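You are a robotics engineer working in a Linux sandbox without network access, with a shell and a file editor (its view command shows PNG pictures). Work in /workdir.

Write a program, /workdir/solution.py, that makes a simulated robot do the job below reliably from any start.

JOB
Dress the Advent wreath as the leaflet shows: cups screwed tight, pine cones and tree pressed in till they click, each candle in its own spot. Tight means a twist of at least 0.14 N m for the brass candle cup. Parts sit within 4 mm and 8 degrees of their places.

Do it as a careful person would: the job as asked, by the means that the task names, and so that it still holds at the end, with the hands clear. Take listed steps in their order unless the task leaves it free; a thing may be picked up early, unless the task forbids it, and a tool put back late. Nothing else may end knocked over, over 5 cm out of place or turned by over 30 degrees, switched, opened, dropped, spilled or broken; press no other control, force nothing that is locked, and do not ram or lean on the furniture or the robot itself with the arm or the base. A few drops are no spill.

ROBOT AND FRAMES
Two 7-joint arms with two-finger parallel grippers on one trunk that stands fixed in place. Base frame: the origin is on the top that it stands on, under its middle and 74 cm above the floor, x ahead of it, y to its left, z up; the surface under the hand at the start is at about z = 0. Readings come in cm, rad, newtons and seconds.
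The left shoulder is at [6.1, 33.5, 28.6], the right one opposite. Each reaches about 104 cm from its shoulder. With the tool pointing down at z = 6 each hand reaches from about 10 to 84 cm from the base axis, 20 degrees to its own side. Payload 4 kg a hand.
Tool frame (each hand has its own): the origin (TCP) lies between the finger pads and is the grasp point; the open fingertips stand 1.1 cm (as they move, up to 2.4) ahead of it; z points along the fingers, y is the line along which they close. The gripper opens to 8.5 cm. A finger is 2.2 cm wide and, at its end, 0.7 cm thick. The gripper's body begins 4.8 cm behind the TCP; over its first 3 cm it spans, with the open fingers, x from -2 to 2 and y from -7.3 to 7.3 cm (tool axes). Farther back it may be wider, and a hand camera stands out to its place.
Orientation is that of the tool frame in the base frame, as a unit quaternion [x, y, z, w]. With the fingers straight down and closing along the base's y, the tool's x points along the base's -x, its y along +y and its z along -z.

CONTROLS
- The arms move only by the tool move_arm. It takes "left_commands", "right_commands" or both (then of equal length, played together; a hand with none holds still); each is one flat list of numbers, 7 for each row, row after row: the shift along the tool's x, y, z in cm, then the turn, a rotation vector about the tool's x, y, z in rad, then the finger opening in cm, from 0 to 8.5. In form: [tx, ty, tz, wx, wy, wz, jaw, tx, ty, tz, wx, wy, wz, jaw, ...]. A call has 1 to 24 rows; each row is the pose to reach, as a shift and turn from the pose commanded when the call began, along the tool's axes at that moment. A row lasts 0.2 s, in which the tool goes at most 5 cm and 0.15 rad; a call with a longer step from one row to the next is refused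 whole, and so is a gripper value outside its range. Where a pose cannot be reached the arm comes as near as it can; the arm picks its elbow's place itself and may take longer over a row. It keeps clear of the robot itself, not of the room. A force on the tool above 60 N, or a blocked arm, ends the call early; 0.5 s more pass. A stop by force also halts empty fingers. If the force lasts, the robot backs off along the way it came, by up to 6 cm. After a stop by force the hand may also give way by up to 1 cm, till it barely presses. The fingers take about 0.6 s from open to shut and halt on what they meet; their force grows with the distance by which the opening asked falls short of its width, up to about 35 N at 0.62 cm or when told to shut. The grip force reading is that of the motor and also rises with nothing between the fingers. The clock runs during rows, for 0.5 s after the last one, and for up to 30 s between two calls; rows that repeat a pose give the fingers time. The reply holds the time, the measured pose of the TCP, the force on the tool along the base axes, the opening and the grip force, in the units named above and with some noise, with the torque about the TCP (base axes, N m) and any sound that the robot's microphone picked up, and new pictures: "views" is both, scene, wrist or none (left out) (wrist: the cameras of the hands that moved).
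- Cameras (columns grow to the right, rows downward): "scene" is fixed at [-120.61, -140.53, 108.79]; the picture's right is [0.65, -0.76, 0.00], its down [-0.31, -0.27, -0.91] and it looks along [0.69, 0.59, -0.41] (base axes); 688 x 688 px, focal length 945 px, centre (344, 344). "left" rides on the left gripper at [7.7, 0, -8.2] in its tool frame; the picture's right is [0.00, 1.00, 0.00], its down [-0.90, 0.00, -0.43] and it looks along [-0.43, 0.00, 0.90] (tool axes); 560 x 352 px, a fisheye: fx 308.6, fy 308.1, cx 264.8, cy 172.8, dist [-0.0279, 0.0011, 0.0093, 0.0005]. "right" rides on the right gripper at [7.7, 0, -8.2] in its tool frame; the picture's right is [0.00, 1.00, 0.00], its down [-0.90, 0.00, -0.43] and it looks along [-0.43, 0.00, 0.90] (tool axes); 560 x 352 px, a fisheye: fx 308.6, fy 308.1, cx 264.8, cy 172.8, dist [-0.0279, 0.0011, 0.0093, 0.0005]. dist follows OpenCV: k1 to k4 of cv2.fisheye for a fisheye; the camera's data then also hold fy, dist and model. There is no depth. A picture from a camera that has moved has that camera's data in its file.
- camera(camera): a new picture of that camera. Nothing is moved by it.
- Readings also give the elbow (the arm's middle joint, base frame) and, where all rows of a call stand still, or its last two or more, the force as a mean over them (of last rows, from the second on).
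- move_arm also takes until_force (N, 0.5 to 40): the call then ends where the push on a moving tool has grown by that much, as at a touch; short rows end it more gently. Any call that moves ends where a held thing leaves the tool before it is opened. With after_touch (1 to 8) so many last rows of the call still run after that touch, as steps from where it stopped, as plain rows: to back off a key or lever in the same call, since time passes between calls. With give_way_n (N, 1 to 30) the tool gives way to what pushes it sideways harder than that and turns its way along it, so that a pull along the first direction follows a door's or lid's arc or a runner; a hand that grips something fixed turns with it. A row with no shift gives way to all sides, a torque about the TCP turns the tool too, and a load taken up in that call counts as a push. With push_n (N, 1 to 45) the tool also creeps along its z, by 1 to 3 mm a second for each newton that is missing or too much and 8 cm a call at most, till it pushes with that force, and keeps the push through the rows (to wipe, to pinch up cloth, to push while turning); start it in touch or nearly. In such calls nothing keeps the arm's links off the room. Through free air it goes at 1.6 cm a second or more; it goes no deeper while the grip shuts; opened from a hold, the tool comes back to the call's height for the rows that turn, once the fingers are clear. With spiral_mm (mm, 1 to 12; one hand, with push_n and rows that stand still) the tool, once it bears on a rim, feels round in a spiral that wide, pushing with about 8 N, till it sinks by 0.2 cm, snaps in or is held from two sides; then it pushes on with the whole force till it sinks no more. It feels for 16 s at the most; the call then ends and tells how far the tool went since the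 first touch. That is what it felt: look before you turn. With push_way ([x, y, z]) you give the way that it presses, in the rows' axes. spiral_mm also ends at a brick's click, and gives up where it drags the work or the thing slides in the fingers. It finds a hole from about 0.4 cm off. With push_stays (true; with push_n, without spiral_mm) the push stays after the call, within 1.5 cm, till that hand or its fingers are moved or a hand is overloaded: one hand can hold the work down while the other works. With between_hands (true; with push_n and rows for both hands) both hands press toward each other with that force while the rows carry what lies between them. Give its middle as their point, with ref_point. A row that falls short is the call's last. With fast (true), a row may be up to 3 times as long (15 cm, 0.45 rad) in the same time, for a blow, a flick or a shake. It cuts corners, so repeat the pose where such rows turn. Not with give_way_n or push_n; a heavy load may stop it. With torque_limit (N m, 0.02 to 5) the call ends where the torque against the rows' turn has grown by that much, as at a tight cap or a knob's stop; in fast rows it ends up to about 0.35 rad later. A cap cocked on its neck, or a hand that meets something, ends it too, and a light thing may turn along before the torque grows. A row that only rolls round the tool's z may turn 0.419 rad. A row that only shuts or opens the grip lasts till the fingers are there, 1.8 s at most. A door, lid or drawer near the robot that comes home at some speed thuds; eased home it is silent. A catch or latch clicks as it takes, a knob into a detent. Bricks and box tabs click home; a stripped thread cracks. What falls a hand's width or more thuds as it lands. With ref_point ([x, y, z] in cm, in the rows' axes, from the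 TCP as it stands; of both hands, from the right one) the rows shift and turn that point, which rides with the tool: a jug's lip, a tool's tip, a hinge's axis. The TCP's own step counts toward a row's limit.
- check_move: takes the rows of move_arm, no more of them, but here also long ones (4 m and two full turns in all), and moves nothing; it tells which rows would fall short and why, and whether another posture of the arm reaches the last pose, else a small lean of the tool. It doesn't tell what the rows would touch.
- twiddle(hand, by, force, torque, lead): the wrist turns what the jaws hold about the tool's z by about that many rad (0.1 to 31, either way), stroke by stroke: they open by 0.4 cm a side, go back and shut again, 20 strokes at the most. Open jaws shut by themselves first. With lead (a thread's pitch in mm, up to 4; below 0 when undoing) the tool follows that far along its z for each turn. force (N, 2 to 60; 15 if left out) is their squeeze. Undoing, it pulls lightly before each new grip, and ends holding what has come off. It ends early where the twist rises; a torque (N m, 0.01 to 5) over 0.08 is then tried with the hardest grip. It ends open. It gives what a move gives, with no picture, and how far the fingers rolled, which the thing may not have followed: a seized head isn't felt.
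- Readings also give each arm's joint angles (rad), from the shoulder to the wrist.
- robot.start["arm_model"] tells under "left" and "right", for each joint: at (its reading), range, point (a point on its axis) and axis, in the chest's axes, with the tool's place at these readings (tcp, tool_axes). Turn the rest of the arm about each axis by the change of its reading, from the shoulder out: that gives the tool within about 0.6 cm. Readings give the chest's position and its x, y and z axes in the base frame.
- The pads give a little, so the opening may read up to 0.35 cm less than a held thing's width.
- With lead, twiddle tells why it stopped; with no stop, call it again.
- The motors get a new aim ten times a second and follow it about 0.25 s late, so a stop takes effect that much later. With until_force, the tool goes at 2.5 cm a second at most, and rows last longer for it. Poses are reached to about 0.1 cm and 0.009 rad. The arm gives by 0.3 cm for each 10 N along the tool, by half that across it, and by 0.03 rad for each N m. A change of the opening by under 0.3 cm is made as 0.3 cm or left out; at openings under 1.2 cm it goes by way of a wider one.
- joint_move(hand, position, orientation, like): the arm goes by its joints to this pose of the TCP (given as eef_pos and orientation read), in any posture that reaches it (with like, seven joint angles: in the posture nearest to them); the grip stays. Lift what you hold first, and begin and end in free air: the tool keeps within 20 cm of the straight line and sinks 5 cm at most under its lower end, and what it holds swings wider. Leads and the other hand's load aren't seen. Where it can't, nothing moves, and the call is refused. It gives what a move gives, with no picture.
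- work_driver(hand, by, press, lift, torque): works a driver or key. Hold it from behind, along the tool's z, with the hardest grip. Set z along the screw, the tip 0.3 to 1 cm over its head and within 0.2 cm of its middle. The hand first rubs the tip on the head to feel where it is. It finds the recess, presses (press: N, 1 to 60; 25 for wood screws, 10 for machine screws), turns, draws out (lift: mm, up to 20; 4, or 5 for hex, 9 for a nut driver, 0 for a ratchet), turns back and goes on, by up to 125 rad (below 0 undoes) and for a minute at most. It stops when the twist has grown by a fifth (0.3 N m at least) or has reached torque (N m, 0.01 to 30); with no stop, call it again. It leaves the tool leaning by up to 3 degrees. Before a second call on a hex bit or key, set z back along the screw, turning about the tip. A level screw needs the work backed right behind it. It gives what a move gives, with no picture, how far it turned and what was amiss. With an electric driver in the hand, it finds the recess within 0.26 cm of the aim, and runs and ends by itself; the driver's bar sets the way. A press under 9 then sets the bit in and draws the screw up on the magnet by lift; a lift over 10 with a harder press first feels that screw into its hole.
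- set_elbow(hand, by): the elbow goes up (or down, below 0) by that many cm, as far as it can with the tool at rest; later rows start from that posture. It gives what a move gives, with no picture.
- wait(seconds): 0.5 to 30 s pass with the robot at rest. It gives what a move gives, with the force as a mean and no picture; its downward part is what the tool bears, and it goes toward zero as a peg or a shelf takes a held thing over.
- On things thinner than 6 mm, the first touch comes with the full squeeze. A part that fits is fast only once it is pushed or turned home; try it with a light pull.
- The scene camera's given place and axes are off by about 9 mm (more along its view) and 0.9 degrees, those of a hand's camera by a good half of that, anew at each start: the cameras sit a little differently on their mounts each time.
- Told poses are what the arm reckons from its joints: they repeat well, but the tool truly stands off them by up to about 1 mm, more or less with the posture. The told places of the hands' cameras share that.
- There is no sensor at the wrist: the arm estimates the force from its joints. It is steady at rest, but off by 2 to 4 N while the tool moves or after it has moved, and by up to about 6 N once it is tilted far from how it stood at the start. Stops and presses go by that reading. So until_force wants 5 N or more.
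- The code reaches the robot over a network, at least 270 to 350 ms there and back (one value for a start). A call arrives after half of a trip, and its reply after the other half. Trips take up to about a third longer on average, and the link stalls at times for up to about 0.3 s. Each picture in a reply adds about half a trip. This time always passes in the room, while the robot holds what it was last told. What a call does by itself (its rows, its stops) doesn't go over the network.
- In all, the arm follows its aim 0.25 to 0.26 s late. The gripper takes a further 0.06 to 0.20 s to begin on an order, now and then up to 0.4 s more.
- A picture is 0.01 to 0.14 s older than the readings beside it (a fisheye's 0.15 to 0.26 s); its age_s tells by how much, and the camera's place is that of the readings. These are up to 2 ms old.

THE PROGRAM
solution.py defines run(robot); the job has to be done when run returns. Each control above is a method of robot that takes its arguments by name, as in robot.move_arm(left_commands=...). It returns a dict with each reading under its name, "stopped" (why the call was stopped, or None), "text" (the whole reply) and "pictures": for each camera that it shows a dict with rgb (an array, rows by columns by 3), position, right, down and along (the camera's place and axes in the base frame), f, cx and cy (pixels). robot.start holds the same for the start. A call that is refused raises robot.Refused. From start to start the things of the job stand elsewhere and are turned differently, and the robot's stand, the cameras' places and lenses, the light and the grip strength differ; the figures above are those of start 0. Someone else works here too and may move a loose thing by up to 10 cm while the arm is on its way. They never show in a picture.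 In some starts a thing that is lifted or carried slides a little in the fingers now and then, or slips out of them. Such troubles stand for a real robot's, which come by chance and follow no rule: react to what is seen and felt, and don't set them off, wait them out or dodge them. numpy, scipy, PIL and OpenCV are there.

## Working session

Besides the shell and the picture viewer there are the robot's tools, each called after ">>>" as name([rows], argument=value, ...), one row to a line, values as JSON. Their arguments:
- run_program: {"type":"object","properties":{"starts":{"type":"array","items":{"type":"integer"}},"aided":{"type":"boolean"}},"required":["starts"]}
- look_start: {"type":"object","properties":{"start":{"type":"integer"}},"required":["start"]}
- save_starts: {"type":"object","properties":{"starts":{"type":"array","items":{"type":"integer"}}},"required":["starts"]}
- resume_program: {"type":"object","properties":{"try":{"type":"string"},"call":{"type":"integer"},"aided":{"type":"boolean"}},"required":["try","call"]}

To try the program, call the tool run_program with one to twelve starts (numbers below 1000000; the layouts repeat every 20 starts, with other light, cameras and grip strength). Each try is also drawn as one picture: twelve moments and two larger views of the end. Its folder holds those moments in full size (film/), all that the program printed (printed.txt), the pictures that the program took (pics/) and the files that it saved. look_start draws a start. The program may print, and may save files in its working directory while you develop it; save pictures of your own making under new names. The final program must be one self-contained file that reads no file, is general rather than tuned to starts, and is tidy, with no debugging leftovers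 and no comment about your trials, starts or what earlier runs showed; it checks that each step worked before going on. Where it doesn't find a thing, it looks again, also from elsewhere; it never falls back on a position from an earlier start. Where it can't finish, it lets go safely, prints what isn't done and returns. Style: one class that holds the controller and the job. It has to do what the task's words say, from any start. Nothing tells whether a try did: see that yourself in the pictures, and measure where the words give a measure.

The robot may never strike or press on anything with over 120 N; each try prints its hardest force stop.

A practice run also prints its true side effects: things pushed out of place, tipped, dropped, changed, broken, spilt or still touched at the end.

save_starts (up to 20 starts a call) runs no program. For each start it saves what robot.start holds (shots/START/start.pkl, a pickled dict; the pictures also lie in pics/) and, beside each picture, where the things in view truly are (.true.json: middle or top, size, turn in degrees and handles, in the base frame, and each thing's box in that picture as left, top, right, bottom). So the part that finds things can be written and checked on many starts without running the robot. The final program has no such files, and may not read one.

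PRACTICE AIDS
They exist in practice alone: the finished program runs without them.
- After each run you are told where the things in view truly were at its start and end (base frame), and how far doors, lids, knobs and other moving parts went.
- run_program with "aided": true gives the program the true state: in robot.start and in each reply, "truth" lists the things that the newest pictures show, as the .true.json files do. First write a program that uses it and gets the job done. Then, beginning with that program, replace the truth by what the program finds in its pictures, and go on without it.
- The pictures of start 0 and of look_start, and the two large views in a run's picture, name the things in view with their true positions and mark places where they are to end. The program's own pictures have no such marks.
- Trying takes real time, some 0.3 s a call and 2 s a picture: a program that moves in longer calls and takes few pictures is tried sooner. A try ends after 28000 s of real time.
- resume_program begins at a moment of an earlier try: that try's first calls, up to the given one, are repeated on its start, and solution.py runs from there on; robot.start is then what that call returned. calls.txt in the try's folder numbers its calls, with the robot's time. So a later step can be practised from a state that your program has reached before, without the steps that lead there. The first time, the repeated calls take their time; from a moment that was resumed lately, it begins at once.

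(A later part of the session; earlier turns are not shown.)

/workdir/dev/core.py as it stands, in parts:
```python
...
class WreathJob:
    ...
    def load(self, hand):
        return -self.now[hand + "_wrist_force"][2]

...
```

>>> run_program(starts=[1000,1021,1042,1064,1085,1107,1131,1152,1174,1196,1217,1239])

```text
start 1000: the program ran to its end; ended at 2335 s after 1018 calls; force stops 0; side effects: none; picture: runs/032_start1000/film.png
truly, at the start (base frame, cm): fir wreath middle [33.2, 7.0, 2.6], turned -92.0 degrees; cream advent candle middle [24.9, 29.8, 6.2], turned -83.0 degrees; green advent candle middle [23.9, 37.3, 5.5], turned -83.0 degrees; pink advent candle middle [32.8, 30.9, 4.7], turned -83.0 degrees; red advent candle middle [31.8, 38.3, 4.0], turned -83.0 degrees; brass candle cup middle [20.7, -20.2, 3.5], turned -80.0 degrees; brass candle cup middle [22.0, -27.6, 3.5], turned -80.0 degrees; brass candle cup middle [28.6, -18.8, 3.5], turned -80.0 degrees; brass candle cup middle [29.9, -26.2, 3.5], turned -80.0 degrees; pine cone middle [37.0, -17.4, 3.2], turned -80.0 degrees; pine cone middle [38.3, -24.7, 3.2], turned -80.0 degrees; pine cone middle [39.6, -32.1, 3.2], turned -80.0 degrees; pine cone middle [31.2, -33.6, 3.2], turned -80.0 degrees; white wooden tree middle [40.7, 35.9, 5.9], turned -83.0 degrees; second wreath parts board middle [31.5, -26.9, 1.3], turned -80.0 degrees; wreath leaflet middle [61.5, 34.5, 13.3], turned -90.0 degrees
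truly, at the end (base frame, cm): fir wreath middle [33.3, 6.9, 2.6], turned -92.0 degrees; cream advent candle middle [38.7, 1.6, 11.0], turned -112.0 degrees; green advent candle middle [39.1, 11.8, 10.3], turned -157.0 degrees; pink advent candle middle [28.9, 12.1, 9.5], turned -113.0 degrees; red advent candle middle [28.6, 1.9, 8.8], turned 176.0 degrees; brass candle cup middle [38.7, 1.6, 5.3], turned -35.0 degrees; brass candle cup middle [39.1, 11.8, 5.3], turned -33.0 degrees; brass candle cup middle [28.5, 2.0, 5.3], turned -78.0 degrees; brass candle cup middle [28.9, 12.1, 5.3], turned -33.0 degrees; pine cone middle [33.6, -0.3, 3.8], turned -140.0 degrees; pine cone middle [41.0, 6.6, 3.8], turned 150.0 degrees; pine cone middle [26.6, 7.1, 3.8], turned -30.0 degrees; pine cone middle [34.1, 14.1, 3.8], turned 45.0 degrees; white wooden tree middle [33.8, 6.9, 6.5], turned -125.0 degrees; first wreath parts board middle [33.1, 39.5, 0.9], turned -83.0 degrees; second wreath parts board middle [31.9, -26.6, 1.3], turned -76.0 degrees
Looking again: the cone did not click
Looking again: the cone did not find its seat
The wreath is dressed.

start 1021: the program ran to its end; ended at 1326 s after 572 calls; force stops 0; side effects: none; picture: runs/032_start1021/film.png
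truly, at the start (base frame, cm): fir wreath middle [34.1, 6.0, 2.6], turned -88.0 degrees; cream advent candle middle [25.6, 30.8, 6.2], turned -90.0 degrees; green advent candle middle [25.7, 38.3, 5.5], turned -90.0 degrees; pink advent candle middle [33.6, 30.7, 4.7], turned -90.0 degrees; red advent candle middle [33.7, 38.2, 4.0], turned -90.0 degrees; brass candle cup middle [22.4, -19.1, 3.5], turned -82.0 degrees; brass candle cup middle [23.4, -26.5, 3.5], turned -82.0 degrees; brass candle cup middle [30.3, -18.0, 3.5], turned -82.0 degrees; brass candle cup middle [31.3, -25.4, 3.5], turned -82.0 degrees; pine cone middle [38.7, -16.8, 3.2], turned -82.0 degrees; pine cone middle [39.8, -24.2, 3.2], turned -82.0 degrees; pine cone middle [40.8, -31.6, 3.2], turned -82.0 degrees; pine cone middle [32.4, -32.8, 3.2], turned -82.0 degrees; white wooden tree middle [42.2, 34.7, 5.9], turned -90.0 degrees; second wreath parts board middle [33.0, -26.2, 1.3], turned -82.0 degrees; wreath leaflet middle [62.0, 33.6, 13.3], turned -90.0 degrees
truly, at the end (base frame, cm): fir wreath middle [34.0, 6.0, 2.6], turned -88.0 degrees; cream advent candle middle [39.8, 1.1, 11.0], turned -121.0 degrees; green advent candle middle [39.5, 11.2, 10.3], turned 179.0 degrees; pink advent candle middle [29.3, 10.9, 9.5], turned -121.0 degrees; red advent candle middle [29.6, 0.8, 8.8], turned 164.0 degrees; brass candle cup middle [39.8, 1.1, 5.3], turned -36.0 degrees; brass candle cup middle [39.5, 11.3, 5.3], turned -31.0 degrees; brass candle cup middle [29.6, 0.8, 5.3], turned -76.0 degrees; brass candle cup middle [29.3, 11.0, 5.3], turned -34.0 degrees; pine cone middle [34.7, -1.2, 3.8], turned -141.0 degrees; pine cone middle [41.7, 6.2, 3.8], turned -110.0 degrees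; pine cone middle [27.3, 5.8, 3.8], turned -46.0 degrees; pine cone middle [34.3, 13.2, 3.8], turned -19.0 degrees; white wooden tree middle [34.5, 6.0, 6.5], turned -136.0 degrees; first wreath parts board middle [35.2, 39.2, 0.9], turned -90.0 degrees; second wreath parts board middle [32.9, -26.2, 1.3], turned -82.0 degrees
The wreath is dressed.

start 1042: the program ran to its end; ended at 1410 s after 591 calls; force stops 0; side effects: none; picture: runs/032_start1042/film.png
truly, at the start (base frame, cm): fir wreath middle [35.0, 11.5, 2.6], turned -90.0 degrees; cream advent candle middle [23.4, 36.3, 6.2], turned -100.0 degrees; green advent candle middle [24.6, 43.7, 5.5], turned -100.0 degrees; pink advent candle middle [31.3, 35.0, 4.7], turned -100.0 degrees; red advent candle middle [32.5, 42.4, 4.0], turned -100.0 degrees; brass candle cup middle [20.5, -15.6, 3.5], turned -85.0 degrees; brass candle cup middle [21.1, -23.1, 3.5], turned -85.0 degrees; brass candle cup middle [28.5, -14.9, 3.5], turned -85.0 degrees; brass candle cup middle [29.1, -22.4, 3.5], turned -85.0 degrees; pine cone middle [36.9, -14.2, 3.2], turned -85.0 degrees; pine cone middle [37.6, -21.7, 3.2], turned -85.0 degrees; pine cone middle [38.2, -29.2, 3.2], turned -85.0 degrees; pine cone middle [29.7, -29.9, 3.2], turned -85.0 degrees; white wooden tree middle [40.3, 37.5, 5.9], turned -100.0 degrees; second wreath parts board middle [30.7, -23.3, 1.3], turned -85.0 degrees; wreath leaflet middle [61.5, 37.5, 13.3], turned -90.0 degrees
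truly, at the end (base frame, cm): fir wreath middle [35.0, 11.6, 2.6], turned -90.0 degrees; cream advent candle middle [40.6, 6.5, 11.0], turned -145.0 degrees; green advent candle middle [40.6, 16.7, 10.3], turned 171.0 degrees; pink advent candle middle [30.4, 16.6, 9.5], turned -145.0 degrees; red advent candle middle [30.4, 6.5, 8.8], turned -174.0 degrees; brass candle cup middle [40.6, 6.5, 5.3], turned -42.0 degrees; brass candle cup middle [40.6, 16.7, 5.3], turned -54.0 degrees; brass candle cup middle [30.4, 6.5, 5.3], turned -79.0 degrees; brass candle cup middle [30.4, 16.7, 5.3], turned -71.0 degrees; pine cone middle [35.5, 4.4, 3.8], turned -145.0 degrees; pine cone middle [42.7, 11.6, 3.8], turned -115.0 degrees; pine cone middle [28.3, 11.6, 3.8], turned -63.0 degrees; pine cone middle [35.5, 18.8, 3.8], turned -22.0 degrees; white wooden tree middle [35.5, 11.6, 6.5], turned -145.0 degrees; first wreath parts board middle [34.1, 43.1, 0.9], turned -100.0 degrees; second wreath parts board middle [30.6, -23.3, 1.3], turned -85.0 degrees
The wreath is dressed.

start 1064: the program ran to its end; ended at 1520 s after 634 calls; force stops 0; side effects: none; picture: runs/032_start1064/film.png
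truly, at the start (base frame, cm): fir wreath middle [34.8, 7.5, 2.6], turned -91.0 degrees; cream advent candle middle [23.5, 30.9, 6.2], turned -87.0 degrees; green advent candle middle [23.0, 38.4, 5.5], turned -87.0 degrees; pink advent candle middle [31.4, 31.4, 4.7], turned -87.0 degrees; red advent candle middle [31.0, 38.9, 4.0], turned -87.0 degrees; brass candle cup middle [20.6, -19.7, 3.5], turned -77.0 degrees; brass candle cup middle [22.3, -27.0, 3.5], turned -77.0 degrees; brass candle cup middle [28.4, -17.9, 3.5], turned -77.0 degrees; brass candle cup middle [30.0, -25.2, 3.5], turned -77.0 degrees; pine cone middle [36.6, -16.0, 3.2], turned -77.0 degrees; pine cone middle [38.3, -23.3, 3.2], turned -77.0 degrees; pine cone middle [40.0, -30.6, 3.2], turned -77.0 degrees; pine cone middle [31.7, -32.5, 3.2], turned -77.0 degrees; white wooden tree middle [50.6, 43.2, 3.8], turned -171.0 degrees; second wreath parts board middle [31.7, -25.9, 1.3], turned -77.0 degrees; wreath leaflet middle [61.1, 32.0, 13.3], turned -89.0 degrees
truly, at the end (base frame, cm): fir wreath middle [34.8, 7.5, 2.6], turned -91.0 degrees; cream advent candle middle [40.3, 2.3, 11.0], turned -117.0 degrees; green advent candle middle [40.4, 12.5, 10.3], turned -161.0 degrees; pink advent candle middle [30.2, 12.6, 9.5], turned -117.0 degrees; red advent candle middle [30.1, 2.4, 8.8], turned -177.0 degrees; brass candle cup middle [40.3, 2.3, 5.3], turned -32.0 degrees; brass candle cup middle [40.4, 12.5, 5.3], turned -32.0 degrees; brass candle cup middle [30.1, 2.4, 5.3], turned -76.0 degrees; brass candle cup middle [30.2, 12.6, 5.3], turned -31.0 degrees; pine cone middle [35.1, 0.3, 3.8], turned -137.0 degrees; pine cone middle [42.4, 7.4, 3.8], turned -122.0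 degrees; pine cone middle [28.0, 7.6, 3.8], turned -61.0 degrees; pine cone middle [35.3, 14.7, 3.8], turned -17.0 degrees; white wooden tree middle [35.2, 7.5, 6.5], turned -90.0 degrees; first wreath parts board middle [32.4, 40.0, 0.9], turned -87.0 degrees; second wreath parts board middle [31.7, -25.9, 1.3], turned -77.0 degrees
The wreath is dressed.

start 1085: the program ran to its end; ended at 1592 s after 697 calls; force stops 0; side effects: none; picture: runs/032_start1085/film.png
truly, at the start (base frame, cm): fir wreath middle [35.0, 11.2, 2.6], turned -93.0 degrees; cream advent candle middle [25.5, 35.0, 6.2], turned -90.0 degrees; green advent candle middle [25.5, 42.5, 5.5], turned -90.0 degrees; pink advent candle middle [33.5, 35.0, 4.7], turned -90.0 degrees; red advent candle middle [33.5, 42.5, 4.0], turned -90.0 degrees; brass candle cup middle [25.0, -13.3, 3.5], turned -87.0 degrees; brass candle cup middle [25.4, -20.8, 3.5], turned -87.0 degrees; brass candle cup middle [33.0, -12.9, 3.5], turned -87.0 degrees; brass candle cup middle [33.4, -20.4, 3.5], turned -87.0 degrees; pine cone middle [41.5, -12.4, 3.2], turned -87.0 degrees; pine cone middle [41.9, -19.9, 3.2], turned -87.0 degrees; pine cone middle [42.3, -27.4, 3.2], turned -87.0 degrees; pine cone middle [33.8, -27.9, 3.2], turned -87.0 degrees; white wooden tree middle [42.0, 39.0, 5.9], turned -90.0 degrees; second wreath parts board middle [35.0, -21.3, 1.3], turned -87.0 degrees; wreath leaflet middle [61.5, 37.5, 13.3], turned -90.0 degrees
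truly, at the end (base frame, cm): fir wreath middle [35.0, 11.2, 2.6], turned -93.0 degrees; cream advent candle middle [40.4, 5.8, 11.0], turned 68.0 degrees; green advent candle middle [40.9, 16.0, 10.3], turned -165.0 degrees; pink advent candle middle [30.7, 16.5, 9.5], turned -136.0 degrees; red advent candle middle [30.2, 6.3, 8.8], turned 180.0 degrees; brass candle cup middle [40.4, 5.8, 5.3], turned -130.0 degrees; brass candle cup middle [40.9, 16.0, 5.3], turned -43.0 degrees; brass candle cup middle [30.2, 6.3, 5.3], turned -85.0 degrees; brass candle cup middle [30.7, 16.5, 5.3], turned -72.0 degrees; pine cone middle [35.2, 4.0, 3.8], turned -131.0 degrees; pine cone middle [42.7, 10.8, 3.8], turned -132.0 degrees; pine cone middle [35.9, 18.3, 3.8], turned -83.0 degrees; pine cone middle [28.3, 11.5, 3.8], turned -72.0 degrees; white wooden tree middle [35.5, 11.2, 6.5], turned -135.0 degrees; first wreath parts board middle [35.0, 43.5, 0.9], turned -90.0 degrees; second wreath parts board middle [35.0, -21.3, 1.3], turned -87.0 degrees
The wreath is dressed.

start 1107: the program ran to its end; ended at 1410 s after 571 calls; force stops 0; side effects: none; picture: runs/032_start1107/film.png
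truly, at the start (base frame, cm): fir wreath middle [33.8, 6.3, 2.6], turned -89.0 degrees; cream advent candle middle [26.2, 30.7, 6.2], turned -71.0 degrees; green advent candle middle [23.7, 37.8, 5.5], turned -71.0 degrees; pink advent candle middle [33.7, 33.3, 4.7], turned -71.0 degrees; red advent candle middle [31.3, 40.4, 4.0], turned -71.0 degrees; brass candle cup middle [22.4, -20.3, 3.5], turned -80.0 degrees; brass candle cup middle [23.6, -27.7, 3.5], turned -80.0 degrees; brass candle cup middle [30.2, -19.0, 3.5], turned -80.0 degrees; brass candle cup middle [31.5, -26.4, 3.5], turned -80.0 degrees; pine cone middle [38.6, -17.5, 3.2], turned -80.0 degrees; pine cone middle [39.9, -24.9, 3.2], turned -80.0 degrees; pine cone middle [41.1, -32.3, 3.2], turned -80.0 degrees; pine cone middle [32.8, -33.8, 3.2], turned -80.0 degrees; white wooden tree middle [40.5, 39.8, 5.9], turned -71.0 degrees; second wreath parts board middle [33.2, -27.1, 1.3], turned -80.0 degrees; wreath leaflet middle [61.5, 32.5, 13.3], turned -90.0 degrees
truly, at the end (base frame, cm): fir wreath middle [33.9, 6.6, 2.6], turned -90.0 degrees; cream advent candle middle [39.5, 1.6, 11.0], turned -102.0 degrees; green advent candle middle [39.5, 11.7, 10.3], turned -146.0 degrees; pink advent candle middle [29.3, 11.7, 9.5], turned -132.0 degrees; red advent candle middle [29.4, 1.5, 8.8], turned 168.0 degrees; brass candle cup middle [39.5, 1.6, 5.3], turned -35.0 degrees; brass candle cup middle [39.5, 11.7, 5.3], turned -34.0 degrees; brass candle cup middle [29.3, 1.5, 5.3], turned -80.0 degrees; brass candle cup middle [29.3, 11.7, 5.3], turned -36.0 degrees; pine cone middle [34.4, -0.6, 3.8], turned -139.0 degrees; pine cone middle [41.6, 6.7, 3.8], turned -124.0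 degrees; pine cone middle [27.2, 6.6, 3.8], turned -48.0 degrees; pine cone middle [34.4, 13.8, 3.8], turned 42.0 degrees; white wooden tree middle [34.4, 6.6, 6.5], turned -117.0 degrees; first wreath parts board middle [32.4, 41.8, 0.9], turned -71.0 degrees; second wreath parts board middle [33.1, -27.1, 1.3], turned -80.0 degrees
The wreath is dressed.

start 1131: the program ran to its end; ended at 1382 s after 589 calls; force stops 0; side effects: none; picture: runs/032_start1131/film.png
truly, at the start (base frame, cm): fir wreath middle [34.8, 6.4, 2.6], turned -92.0 degrees; cream advent candle middle [23.1, 27.8, 6.2], turned -86.0 degrees; green advent candle middle [22.6, 35.3, 5.5], turned -86.0 degrees; pink advent candle middle [31.1, 28.3, 4.7], turned -86.0 degrees; red advent candle middle [48.7, 26.6, 3.8], turned 4.0 degrees; brass candle cup middle [22.9, -17.7, 3.5], turned -91.0 degrees; brass candle cup middle [22.8, -25.2, 3.5], turned -91.0 degrees; brass candle cup middle [30.9, -17.9, 3.5], turned -91.0 degrees; brass candle cup middle [30.8, -25.4, 3.5], turned -91.0 degrees; pine cone middle [39.4, -18.0, 3.2], turned -91.0 degrees; pine cone middle [39.3, -25.5, 3.2], turned -91.0 degrees; pine cone middle [39.2, -33.0, 3.2], turned -91.0 degrees; pine cone middle [30.7, -32.9, 3.2], turned -91.0 degrees; white wooden tree middle [39.3, 32.9, 5.9], turned -86.0 degrees; wreath leaflet middle [61.3, 30.8, 13.3], turned -89.0 degrees; second wreath parts board middle [32.3, -26.4, 1.3], turned -91.0 degrees
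truly, at the end (base frame, cm): fir wreath middle [34.8, 6.7, 2.6], turned -91.0 degrees; cream advent candle middle [40.3, 1.4, 11.0], turned -116.0 degrees; green advent candle middle [40.5, 11.6, 10.3], turned -175.0 degrees; pink advent candle middle [30.3, 11.8, 9.5], turned -116.0 degrees; red advent candle middle [30.2, 1.6, 8.8], turned -116.0 degrees; brass candle cup middle [40.3, 1.5, 5.3], turned -44.0 degrees; brass candle cup middle [40.5, 11.6, 5.3], turned -60.0 degrees; brass candle cup middle [30.1, 1.7, 5.3], turned -73.0 degrees; brass candle cup middle [30.3, 11.8, 5.3], turned -42.0 degrees; pine cone middle [35.2, -0.6, 3.8], turned -151.0 degrees; pine cone middle [42.5, 6.5, 3.8], turned -136.0 degrees; pine cone middle [35.5, 13.8, 3.8], turned -91.0 degrees; pine cone middle [28.1, 6.8, 3.8], turned -75.0 degrees; white wooden tree middle [35.3, 6.6, 6.5], turned -131.0 degrees; first wreath parts board middle [32.0, 36.9, 0.9], turned -86.0 degrees; second wreath parts board middle [32.3, -26.4, 1.3], turned -91.0 degrees
The wreath is dressed.

start 1152: the program ran to its end; ended at 1413 s after 607 calls; force stops 0; side effects: none; picture: runs/032_start1152/film.png
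truly, at the start (base frame, cm): fir wreath middle [35.0, 11.5, 2.6], turned -90.0 degrees; cream advent candle middle [25.3, 34.1, 6.2], turned -90.0 degrees; green advent candle middle [25.4, 41.6, 5.5], turned -90.0 degrees; pink advent candle middle [33.3, 34.0, 4.7], turned -90.0 degrees; red advent candle middle [33.4, 41.5, 4.0], turned -90.0 degrees; brass candle cup middle [15.5, -4.1, 1.7], turned -7.0 degrees; brass candle cup middle [26.4, -23.3, 3.5], turned -83.0 degrees; brass candle cup middle [33.4, -14.9, 3.5], turned -83.0 degrees; brass candle cup middle [34.3, -22.4, 3.5], turned -83.0 degrees; pine cone middle [41.9, -13.9, 3.2], turned -83.0 degrees; pine cone middle [42.8, -21.4, 3.2], turned -83.0 degrees; pine cone middle [43.6, -28.8, 3.2], turned -83.0 degrees; pine cone middle [35.2, -29.8, 3.2], turned -83.0 degrees; white wooden tree middle [41.8, 38.0, 5.9], turned -90.0 degrees; wreath leaflet middle [61.5, 37.5, 13.3], turned -90.0 degrees; second wreath parts board middle [35.9, -23.2, 1.3], turned -83.0 degrees
truly, at the end (base frame, cm): fir wreath middle [35.0, 11.5, 2.6], turned -90.0 degrees; cream advent candle middle [40.6, 6.4, 11.0], turned -150.0 degrees; green advent candle middle [40.6, 16.6, 10.3], turned -172.0 degrees; pink advent candle middle [30.4, 16.5, 9.5], turned -135.0 degrees; red advent candle middle [30.4, 6.3, 8.8], turned 180.0 degrees; brass candle cup middle [30.4, 6.4, 5.3], turned -40.0 degrees; brass candle cup middle [40.6, 16.6, 5.3], turned -33.0 degrees; brass candle cup middle [40.6, 6.4, 5.3], turned -129.0 degrees; brass candle cup middle [30.4, 16.6, 5.3], turned -38.0 degrees; pine cone middle [35.5, 4.3, 3.8], turned -142.0 degrees; pine cone middle [42.7, 11.5, 3.8], turned -127.0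 degrees; pine cone middle [28.3, 11.5, 3.8], turned -67.0 degrees; pine cone middle [35.5, 18.7, 3.8], turned -23.0 degrees; white wooden tree middle [35.5, 11.5, 6.5], turned -135.0 degrees; first wreath parts board middle [34.9, 42.5, 0.9], turned -90.0 degrees; second wreath parts board middle [35.9, -23.2, 1.3], turned -83.0 degrees
The wreath is dressed.

start 1174: the program ran to its end; ended at 1842 s after 801 calls; force stops 0; side effects: none; picture: runs/032_start1174/film.png
truly, at the start (base frame, cm): fir wreath middle [27.2, 11.2, 2.6], turned -90.0 degrees; cream advent candle middle [18.6, 32.8, 6.2], turned -88.0 degrees; green advent candle middle [18.3, 40.3, 5.5], turned -88.0 degrees; pink advent candle middle [26.6, 33.1, 4.7], turned -88.0 degrees; red advent candle middle [43.6, 32.1, 3.8], turned -69.0 degrees; brass candle cup middle [19.1, -15.0, 3.5], turned -82.0 degrees; brass candle cup middle [20.1, -22.4, 3.5], turned -82.0 degrees; brass candle cup middle [27.0, -13.9, 3.5], turned -82.0 degrees; brass candle cup middle [28.1, -21.3, 3.5], turned -82.0 degrees; pine cone middle [35.4, -12.6, 3.2], turned -82.0 degrees; pine cone middle [36.5, -20.1, 3.2], turned -82.0 degrees; pine cone middle [37.5, -27.5, 3.2], turned -82.0 degrees; pine cone middle [29.1, -28.7, 3.2], turned -82.0 degrees; white wooden tree middle [34.9, 37.4, 5.9], turned -88.0 degrees; second wreath parts board middle [29.7, -22.1, 1.3], turned -82.0 degrees; wreath leaflet middle [56.5, 37.5, 13.3], turned -90.0 degrees
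truly, at the end (base frame, cm): fir wreath middle [27.3, 11.3, 2.6], turned -89.0 degrees; cream advent candle middle [32.9, 6.2, 11.0], turned -118.0 degrees; green advent candle middle [32.8, 16.4, 10.3], turned -163.0 degrees; pink advent candle middle [22.6, 16.3, 9.5], turned -118.0 degrees; red advent candle middle [22.7, 6.1, 8.8], turned 172.0 degrees; brass candle cup middle [32.9, 6.2, 5.3], turned -37.0 degrees; brass candle cup middle [32.8, 16.4, 5.3], turned -67.0 degrees; brass candle cup middle [22.7, 6.1, 5.3], turned -32.0 degrees; brass candle cup middle [22.6, 16.3, 5.3], turned -51.0 degrees; pine cone middle [27.8, 4.1, 3.8], turned -142.0 degrees; pine cone middle [34.9, 11.3, 3.8], turned -126.0 degrees; pine cone middle [20.5, 11.2, 3.8], turned 135.0 degrees; pine cone middle [27.7, 18.5, 3.8], turned -20.0 degrees; white wooden tree middle [27.7, 11.3, 6.5], turned -133.0 degrees; first wreath parts board middle [27.8, 41.6, 0.9], turned -88.0 degrees; second wreath parts board middle [29.6, -22.1, 1.3], turned -82.0 degrees
Looking again: a part slipped out of the right hand
Looking again: the cone did not find its seat
The wreath is dressed.

start 1196: the program ran to its end; ended at 1439 s after 588 calls; force stops 0; side effects: none; picture: runs/032_start1196/film.png
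truly, at the start (base frame, cm): fir wreath middle [30.3, 12.0, 2.6], turned -91.0 degrees; cream advent candle middle [20.3, 36.8, 6.2], turned -87.0 degrees; green advent candle middle [19.9, 44.3, 5.5], turned -87.0 degrees; pink advent candle middle [28.3, 37.2, 4.7], turned -87.0 degrees; red advent candle middle [27.9, 44.7, 4.0], turned -87.0 degrees; brass candle cup middle [9.6, -5.0, 1.7], turned 41.0 degrees; brass candle cup middle [19.4, -17.9, 3.5], turned -87.0 degrees; brass candle cup middle [27.0, -10.0, 3.5], turned -87.0 degrees; brass candle cup middle [27.3, -17.5, 3.5], turned -87.0 degrees; pine cone middle [35.5, -9.6, 3.2], turned -87.0 degrees; pine cone middle [35.8, -17.1, 3.2], turned -87.0 degrees; pine cone middle [36.2, -24.6, 3.2], turned -87.0 degrees; pine cone middle [27.7, -25.0, 3.2], turned -87.0 degrees; white wooden tree middle [36.6, 41.6, 5.9], turned -87.0 degrees; wreath leaflet middle [57.5, 35.5, 13.3], turned -90.0 degrees; second wreath parts board middle [28.9, -18.5, 1.3], turned -87.0 degrees
truly, at the end (base frame, cm): fir wreath middle [30.2, 12.0, 2.6], turned -92.0 degrees; cream advent candle middle [35.7, 6.8, 11.0], turned -147.0 degrees; green advent candle middle [35.9, 16.9, 10.3], turned -177.0 degrees; pink advent candle middle [25.7, 17.2, 9.5], turned -147.0 degrees; red advent candle middle [25.5, 7.0, 8.8], turned 167.0 degrees; brass candle cup middle [35.6, 6.8, 5.3], turned 88.0 degrees; brass candle cup middle [35.9, 17.0, 5.3], turned -25.0 degrees; brass candle cup middle [25.4, 7.1, 5.3], turned -85.0 degrees; brass candle cup middle [25.7, 17.2, 5.3], turned -55.0 degrees; pine cone middle [30.5, 4.8, 3.8], turned -147.0 degrees; pine cone middle [37.9, 11.8, 3.8], turned -132.0 degrees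; pine cone middle [23.5, 12.2, 3.8], turned -72.0 degrees; pine cone middle [30.9, 19.2, 3.8], turned -72.0 degrees; white wooden tree middle [30.7, 12.0, 6.5], turned -132.0 degrees; first wreath parts board middle [29.4, 45.8, 0.9], turned -87.0 degrees; wreath leaflet middle [57.5, 35.5, 13.3], turned -90.0 degrees
The wreath is dressed.

start 1217: the program ran to its end; ended at 1654 s after 687 calls; force stops 0; side effects: none; picture: runs/032_start1217/film.png
truly, at the start (base frame, cm): fir wreath middle [30.0, -3.5, 2.6], turned -90.0 degrees; cream advent candle middle [18.5, 19.2, 6.2], turned -90.0 degrees; green advent candle middle [18.6, 26.7, 5.5], turned -90.0 degrees; pink advent candle middle [26.5, 19.1, 4.7], turned -90.0 degrees; red advent candle middle [26.6, 26.6, 4.0], turned -90.0 degrees; brass candle cup middle [18.6, -28.9, 3.5], turned -82.0 degrees; brass candle cup middle [19.7, -36.3, 3.5], turned -82.0 degrees; brass candle cup middle [26.5, -27.8, 3.5], turned -82.0 degrees; brass candle cup middle [27.6, -35.2, 3.5], turned -82.0 degrees; pine cone middle [35.0, -26.6, 3.2], turned -82.0 degrees; pine cone middle [36.0, -34.0, 3.2], turned -82.0 degrees; pine cone middle [37.0, -41.4, 3.2], turned -82.0 degrees; pine cone middle [28.6, -42.6, 3.2], turned -82.0 degrees; white wooden tree middle [46.3, 25.5, 3.9], turned 98.0 degrees; wreath leaflet middle [56.5, 22.5, 13.3], turned -90.0 degrees; second wreath parts board middle [29.2, -36.0, 1.3], turned -82.0 degrees
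truly, at the end (base frame, cm): fir wreath middle [30.3, -3.3, 2.6], turned -89.0 degrees; cream advent candle middle [35.9, -8.3, 11.0], turned -136.0 degrees; green advent candle middle [35.7, 1.9, 10.3], turned -132.0 degrees; pink advent candle middle [25.5, 1.6, 9.5], turned -134.0 degrees; red advent candle middle [25.7, -8.5, 8.8], turned -89.0 degrees; brass candle cup middle [35.9, -8.3, 5.3], turned -93.0 degrees; brass candle cup middle [35.7, 1.9, 5.3], turned -21.0 degrees; brass candle cup middle [25.8, -8.5, 5.3], turned -94.0 degrees; brass candle cup middle [25.5, 1.7, 5.3], turned -34.0 degrees; pine cone middle [30.9, -10.5, 3.8], turned -141.0 degrees; pine cone middle [37.9, -3.2, 3.8], turned -5.0 degrees; pine cone middle [23.5, -3.5, 3.8], turned -5.0 degrees; pine cone middle [30.6, 3.9, 3.8], turned 40.0 degrees; white wooden tree middle [30.7, -3.3, 6.5], turned 164.0 degrees; second wreath parts board middle [29.2, -36.0, 1.3], turned -82.0 degrees; first wreath parts board middle [28.1, 27.6, 0.9], turned -90.0 degrees
The wreath is dressed.

start 1239: the program ran to its end; ended at 1365 s after 597 calls; force stops 0; side effects: none; picture: runs/032_start1239/film.png
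truly, at the start (base frame, cm): fir wreath middle [34.1, 6.9, 2.6], turned -93.0 degrees; cream advent candle middle [23.9, 31.8, 6.2], turned -93.0 degrees; green advent candle middle [24.3, 39.3, 5.5], turned -93.0 degrees; pink advent candle middle [31.9, 31.4, 4.7], turned -93.0 degrees; red advent candle middle [48.8, 33.8, 3.8], turned -147.0 degrees; brass candle cup middle [19.6, -17.2, 3.5], turned -88.0 degrees; brass candle cup middle [19.8, -24.6, 3.5], turned -88.0 degrees; brass candle cup middle [27.6, -16.9, 3.5], turned -88.0 degrees; brass candle cup middle [27.8, -24.4, 3.5], turned -88.0 degrees; pine cone middle [36.1, -16.7, 3.2], turned -88.0 degrees; pine cone middle [36.3, -24.2, 3.2], turned -88.0 degrees; pine cone middle [36.6, -31.7, 3.2], turned -88.0 degrees; pine cone middle [28.1, -31.9, 3.2], turned -88.0 degrees; white wooden tree middle [40.6, 34.9, 5.9], turned -93.0 degrees; wreath leaflet middle [61.5, 32.5, 13.3], turned -90.0 degrees; second wreath parts board middle [29.4, -25.4, 1.3], turned -88.0 degrees
truly, at the end (base frame, cm): fir wreath middle [34.1, 6.9, 2.6], turned -94.0 degrees; cream advent candle middle [39.3, 1.4, 11.0], turned -123.0 degrees; green advent candle middle [40.0, 11.6, 10.3], turned 177.0 degrees; pink advent candle middle [29.9, 12.3, 9.5], turned -123.0 degrees; red advent candle middle [29.2, 2.2, 8.8], turned -147.0 degrees; brass candle cup middle [39.3, 1.5, 5.3], turned -43.0 degrees; brass candle cup middle [40.0, 11.6, 5.3], turned -42.0 degrees; brass candle cup middle [29.1, 2.2, 5.3], turned -86.0 degrees; brass candle cup middle [29.8, 12.3, 5.3], turned -72.0 degrees; pine cone middle [34.1, -0.3, 3.8], turned -134.0 degrees; pine cone middle [41.7, 6.4, 3.8], turned -134.0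 degrees; pine cone middle [27.4, 7.4, 3.8], turned -73.0 degrees; pine cone middle [35.0, 14.1, 3.8], turned -28.0 degrees; white wooden tree middle [34.6, 6.9, 6.5], turned -138.0 degrees; first wreath parts board middle [33.8, 39.8, 0.9], turned -93.0 degrees; second wreath parts board middle [29.3, -25.4, 1.3], turned -88.0 degrees
The wreath is dressed.
```

View /workdir/runs/032_start1000/film.png

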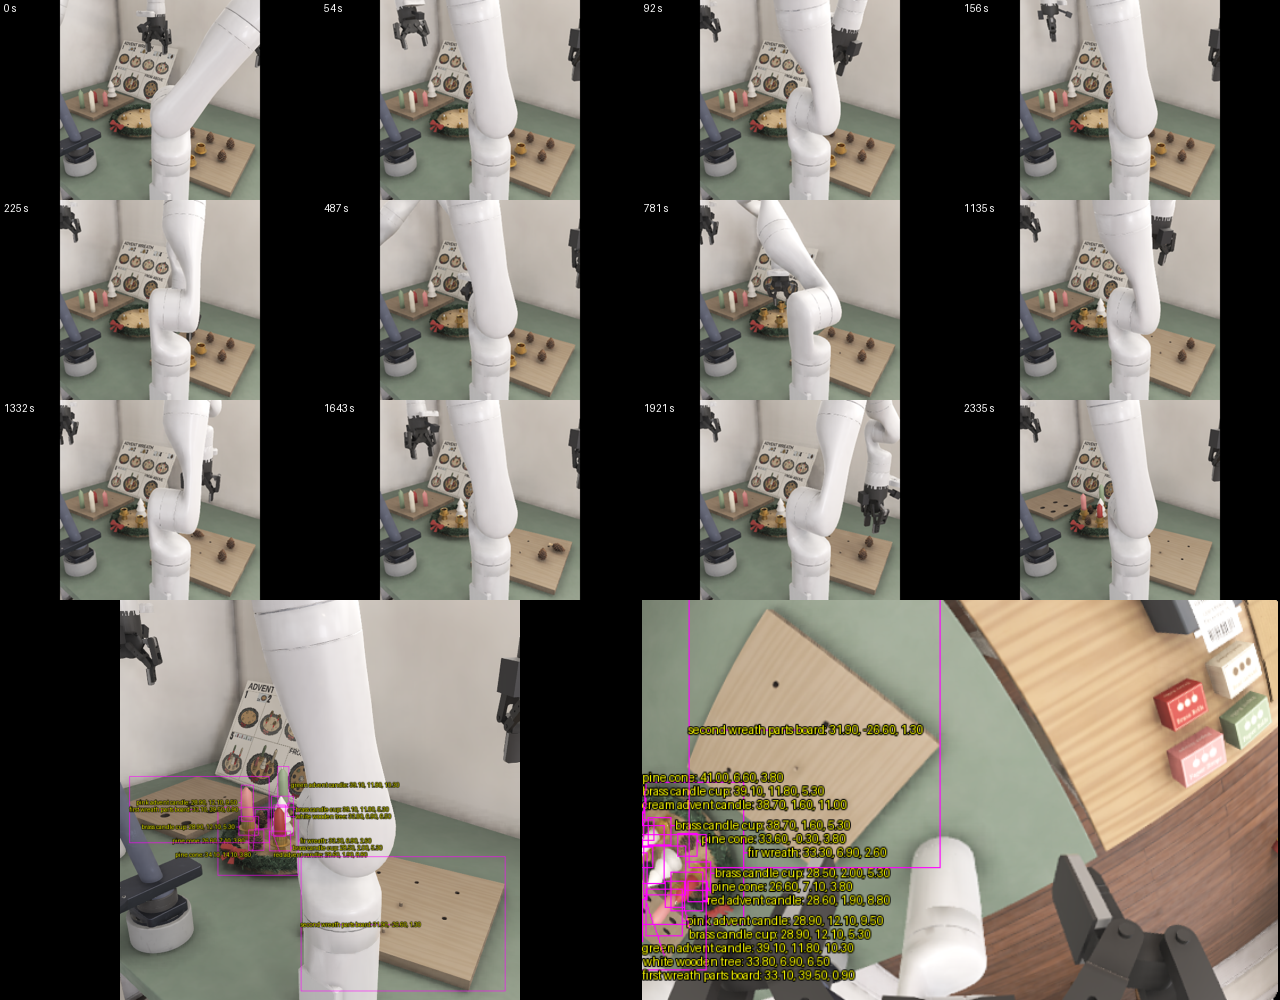

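```bash
cd /workdir && cp solution.py dev/final_032.py; ls runs/032_start1000 runs/032_start1000/pics | head -30; head -5 runs/032_start1000/calls.txt | cut -c1-400; grep -n -i -E "push_n|snap|thud|left the tool" runs/032_start1000/calls.txt | cut -c1-260 | head -80
```

```text
runs/032_start1000:
calls.txt
film
film.png
pics
printed.txt
solution.py

runs/032_start1000/pics:
000_left.json
000_left.png
000_right.json
000_right.png
000_scene.json
000_scene.png
014_left.json
014_left.png
017_left.json
017_left.png
020_left.json
020_left.png
024_left.json
024_left.png
026_left.json
026_left.png
030_left.json
030_left.png
041_right.json
041_right.png
043_right.json
1 0.9 s move_arm
2 9.1 s joint_move
3 10.2 s move_arm
4 18.3 s joint_move
5 19.3 s move_arm
```

```bash
cd /workdir && cat > /tmp/m2.py <<'E'
import sys,glob,json,cv2,numpy as np,os
run,a,b=sys.argv[1],int(sys.argv[2]),int(sys.argv[3])
fs=[f for f in sorted(glob.glob(f'/workdir/runs/{run}/pics/*.png'),key=lambda f:int(os.path.basename(f).split('_')[0])) if a<=int(os.path.basename(f).split('_')[0])<=b and 'scene' not in f]
T={int(l.split()[0]):l.split()[1] for l in open(f'/workdir/runs/{run}/calls.txt')}
ims=[]
for f in fs:
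    j=json.load(open(f[:-4]+'.json')); n=int(os.path.basename(f).split('_')[0])
    if j['position'][2]>float(sys.argv[4]): continue
    im=cv2.imread(f)[40:352,105:425].copy()
    cv2.putText(im,f"{n} {T.get(n)} {np.round(j['position']).astype(int)}",(2,14),0,.5,(0,255,255),1); ims.append(im)
print(len(ims))
C=5
while len(ims)%C: ims.append(ims[0]*0)
cv2.imwrite('/workdir/pics/m.png',np.vstack([np.hstack(ims[i:i+C]) for i in range(0,min(len(ims),25),C)]))
E
grep -c . runs/032_start1000/calls.txt; grep -n twiddle runs/032_start1000/calls.txt | tail -2; ls runs/032_start1000/pics/*.png | xargs -n1 basename | sort -n | tr '\n' ' ' | sed 's/.png//g'; python3 /tmp/m2.py 032_start1000 290 440 34
```

```text
1018
246:246 781.3 s twiddle
247:247 807.6 s twiddle
000_left 000_right 000_scene 014_left 017_left 020_left 024_left 026_left 030_left 041_right 043_right 046_right 050_right 052_right 057_right 065_right 070_right 075_right 080_right 085_right 099_left 104_left 109_left 113_left 118_left 132_right 135_right 143_right 146_right 156_right 173_left 176_left 186_left 188_left 198_left 212_right 214_right 224_right 226_right 238_right 240_right 247_right 253_right 255_right 267_right 269_right 280_right 282_right 291_right 303_left 305_left 319_left 321_left 329_left 341_right 343_right 354_right 357_right 366_right 371_right 373_right 388_right 390_right 401_right 403_right 431_left 434_left 436_left 439_left 441_left 445_left 454_right 457_right 459_right 462_right 464_right 467_right 478_left 483_left 488_left 495_left 497_left 522_right 528_right 533_right 538_right 540_right 556_right 562_right 567_right 572_right 574_right 585_right 591_right 603_right 608_right 613_right 618_right 621_right 635_right 637_right 646_right 651_right 653_right 668_right 670_right 681_right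 683_right 693_right 695_right 715_left 717_left 719_left 722_left 724_left 728_left 736_right 738_right 740_right 743_right 745_right 748_right 754_right 759_right 765_right 771_right 773_right 790_right 795_right 801_right 806_right 808_right 819_right 828_right 833_right 838_right 844_right 846_right 861_right 863_right 875_right 881_right 883_right 898_right 900_right 907_right 917_left 919_left 932_left 934_left 941_left 946_left 948_left 962_left 964_left 971_left 977_left 979_left 994_left 996_left 1005_left 1010_left 1012_left 1026_left 1028_left 1038_left 1044_left 1046_left 1048_left 1051_left 1053_left 1056_left 1064_right 1066_right 1068_right 1071_right 1073_right 1076_right 17
```

View /workdir/pics/m.png

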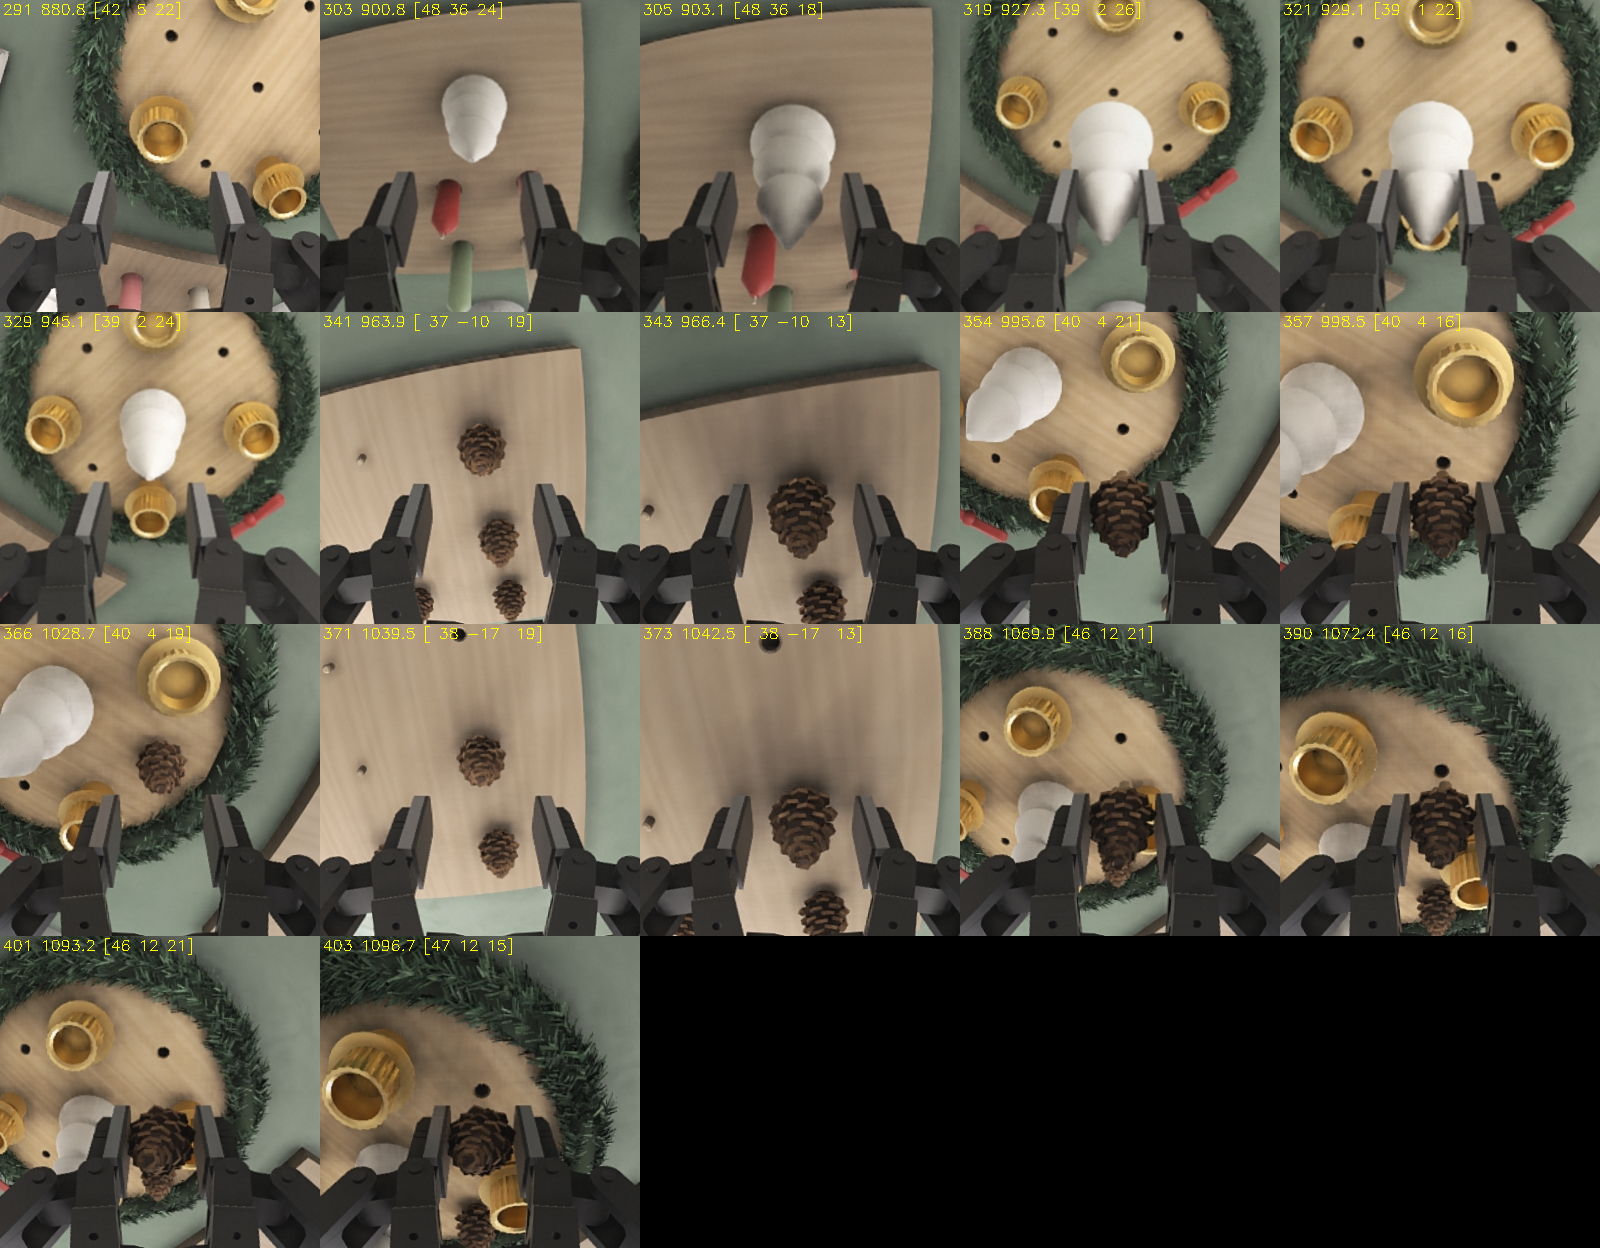

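```bash
cd /workdir && python3 /tmp/m2.py 032_start1000 470 700 40; sed -n 335,400p runs/032_start1000/calls.txt | tr '\n' ';' | sed 's/ s move_arm//g'
```

```text
33
335 952.4;336 953.7;337 954.7;338 956.4;339 959.6 s joint_move;340 962.7 s joint_move;341 963.9;342 964.3 s camera;343 966.4;344 966.7 s camera;345 968.1;346 969.2;347 970.2;348 971.4;349 974.0;350 990.3;351 991.7;352 993.2;353 994.6 s joint_move;354 995.6;355 996.1 s camera;356 998.2;357 998.5 s camera;358 1000.0;359 1001.1;360 1002.2;361 1003.3;362 1005.9;363 1023.4;364 1025.5;365 1027.2;366 1028.7;367 1030.4;368 1032.1 s joint_move;369 1033.1;370 1035.0;371 1039.5;372 1040.8;373 1042.5;374 1044.2;375 1046.3 s joint_move;376 1048.4 s joint_move;377 1050.4 s joint_move;378 1052.8 s joint_move;379 1053.9;380 1055.4;381 1057.3 s joint_move;382 1059.2 s joint_move;383 1061.0 s joint_move;384 1061.3 s camera;385 1063.6 s joint_move;386 1065.9 s joint_move;387 1066.2 s camera;388 1069.9 s joint_move;389 1070.3 s camera;390 1072.4 s joint_move;391 1074.6 s joint_move;392 1075.0 s camera;393 1077.1 s joint_move;394 1077.5 s camera;395 1081.3 s joint_move;396 1085.0 s joint_move;397 1085.3 s camera;398 1086.7;399 1089.4 s joint_move;400 1092.1 s joint_move;
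```

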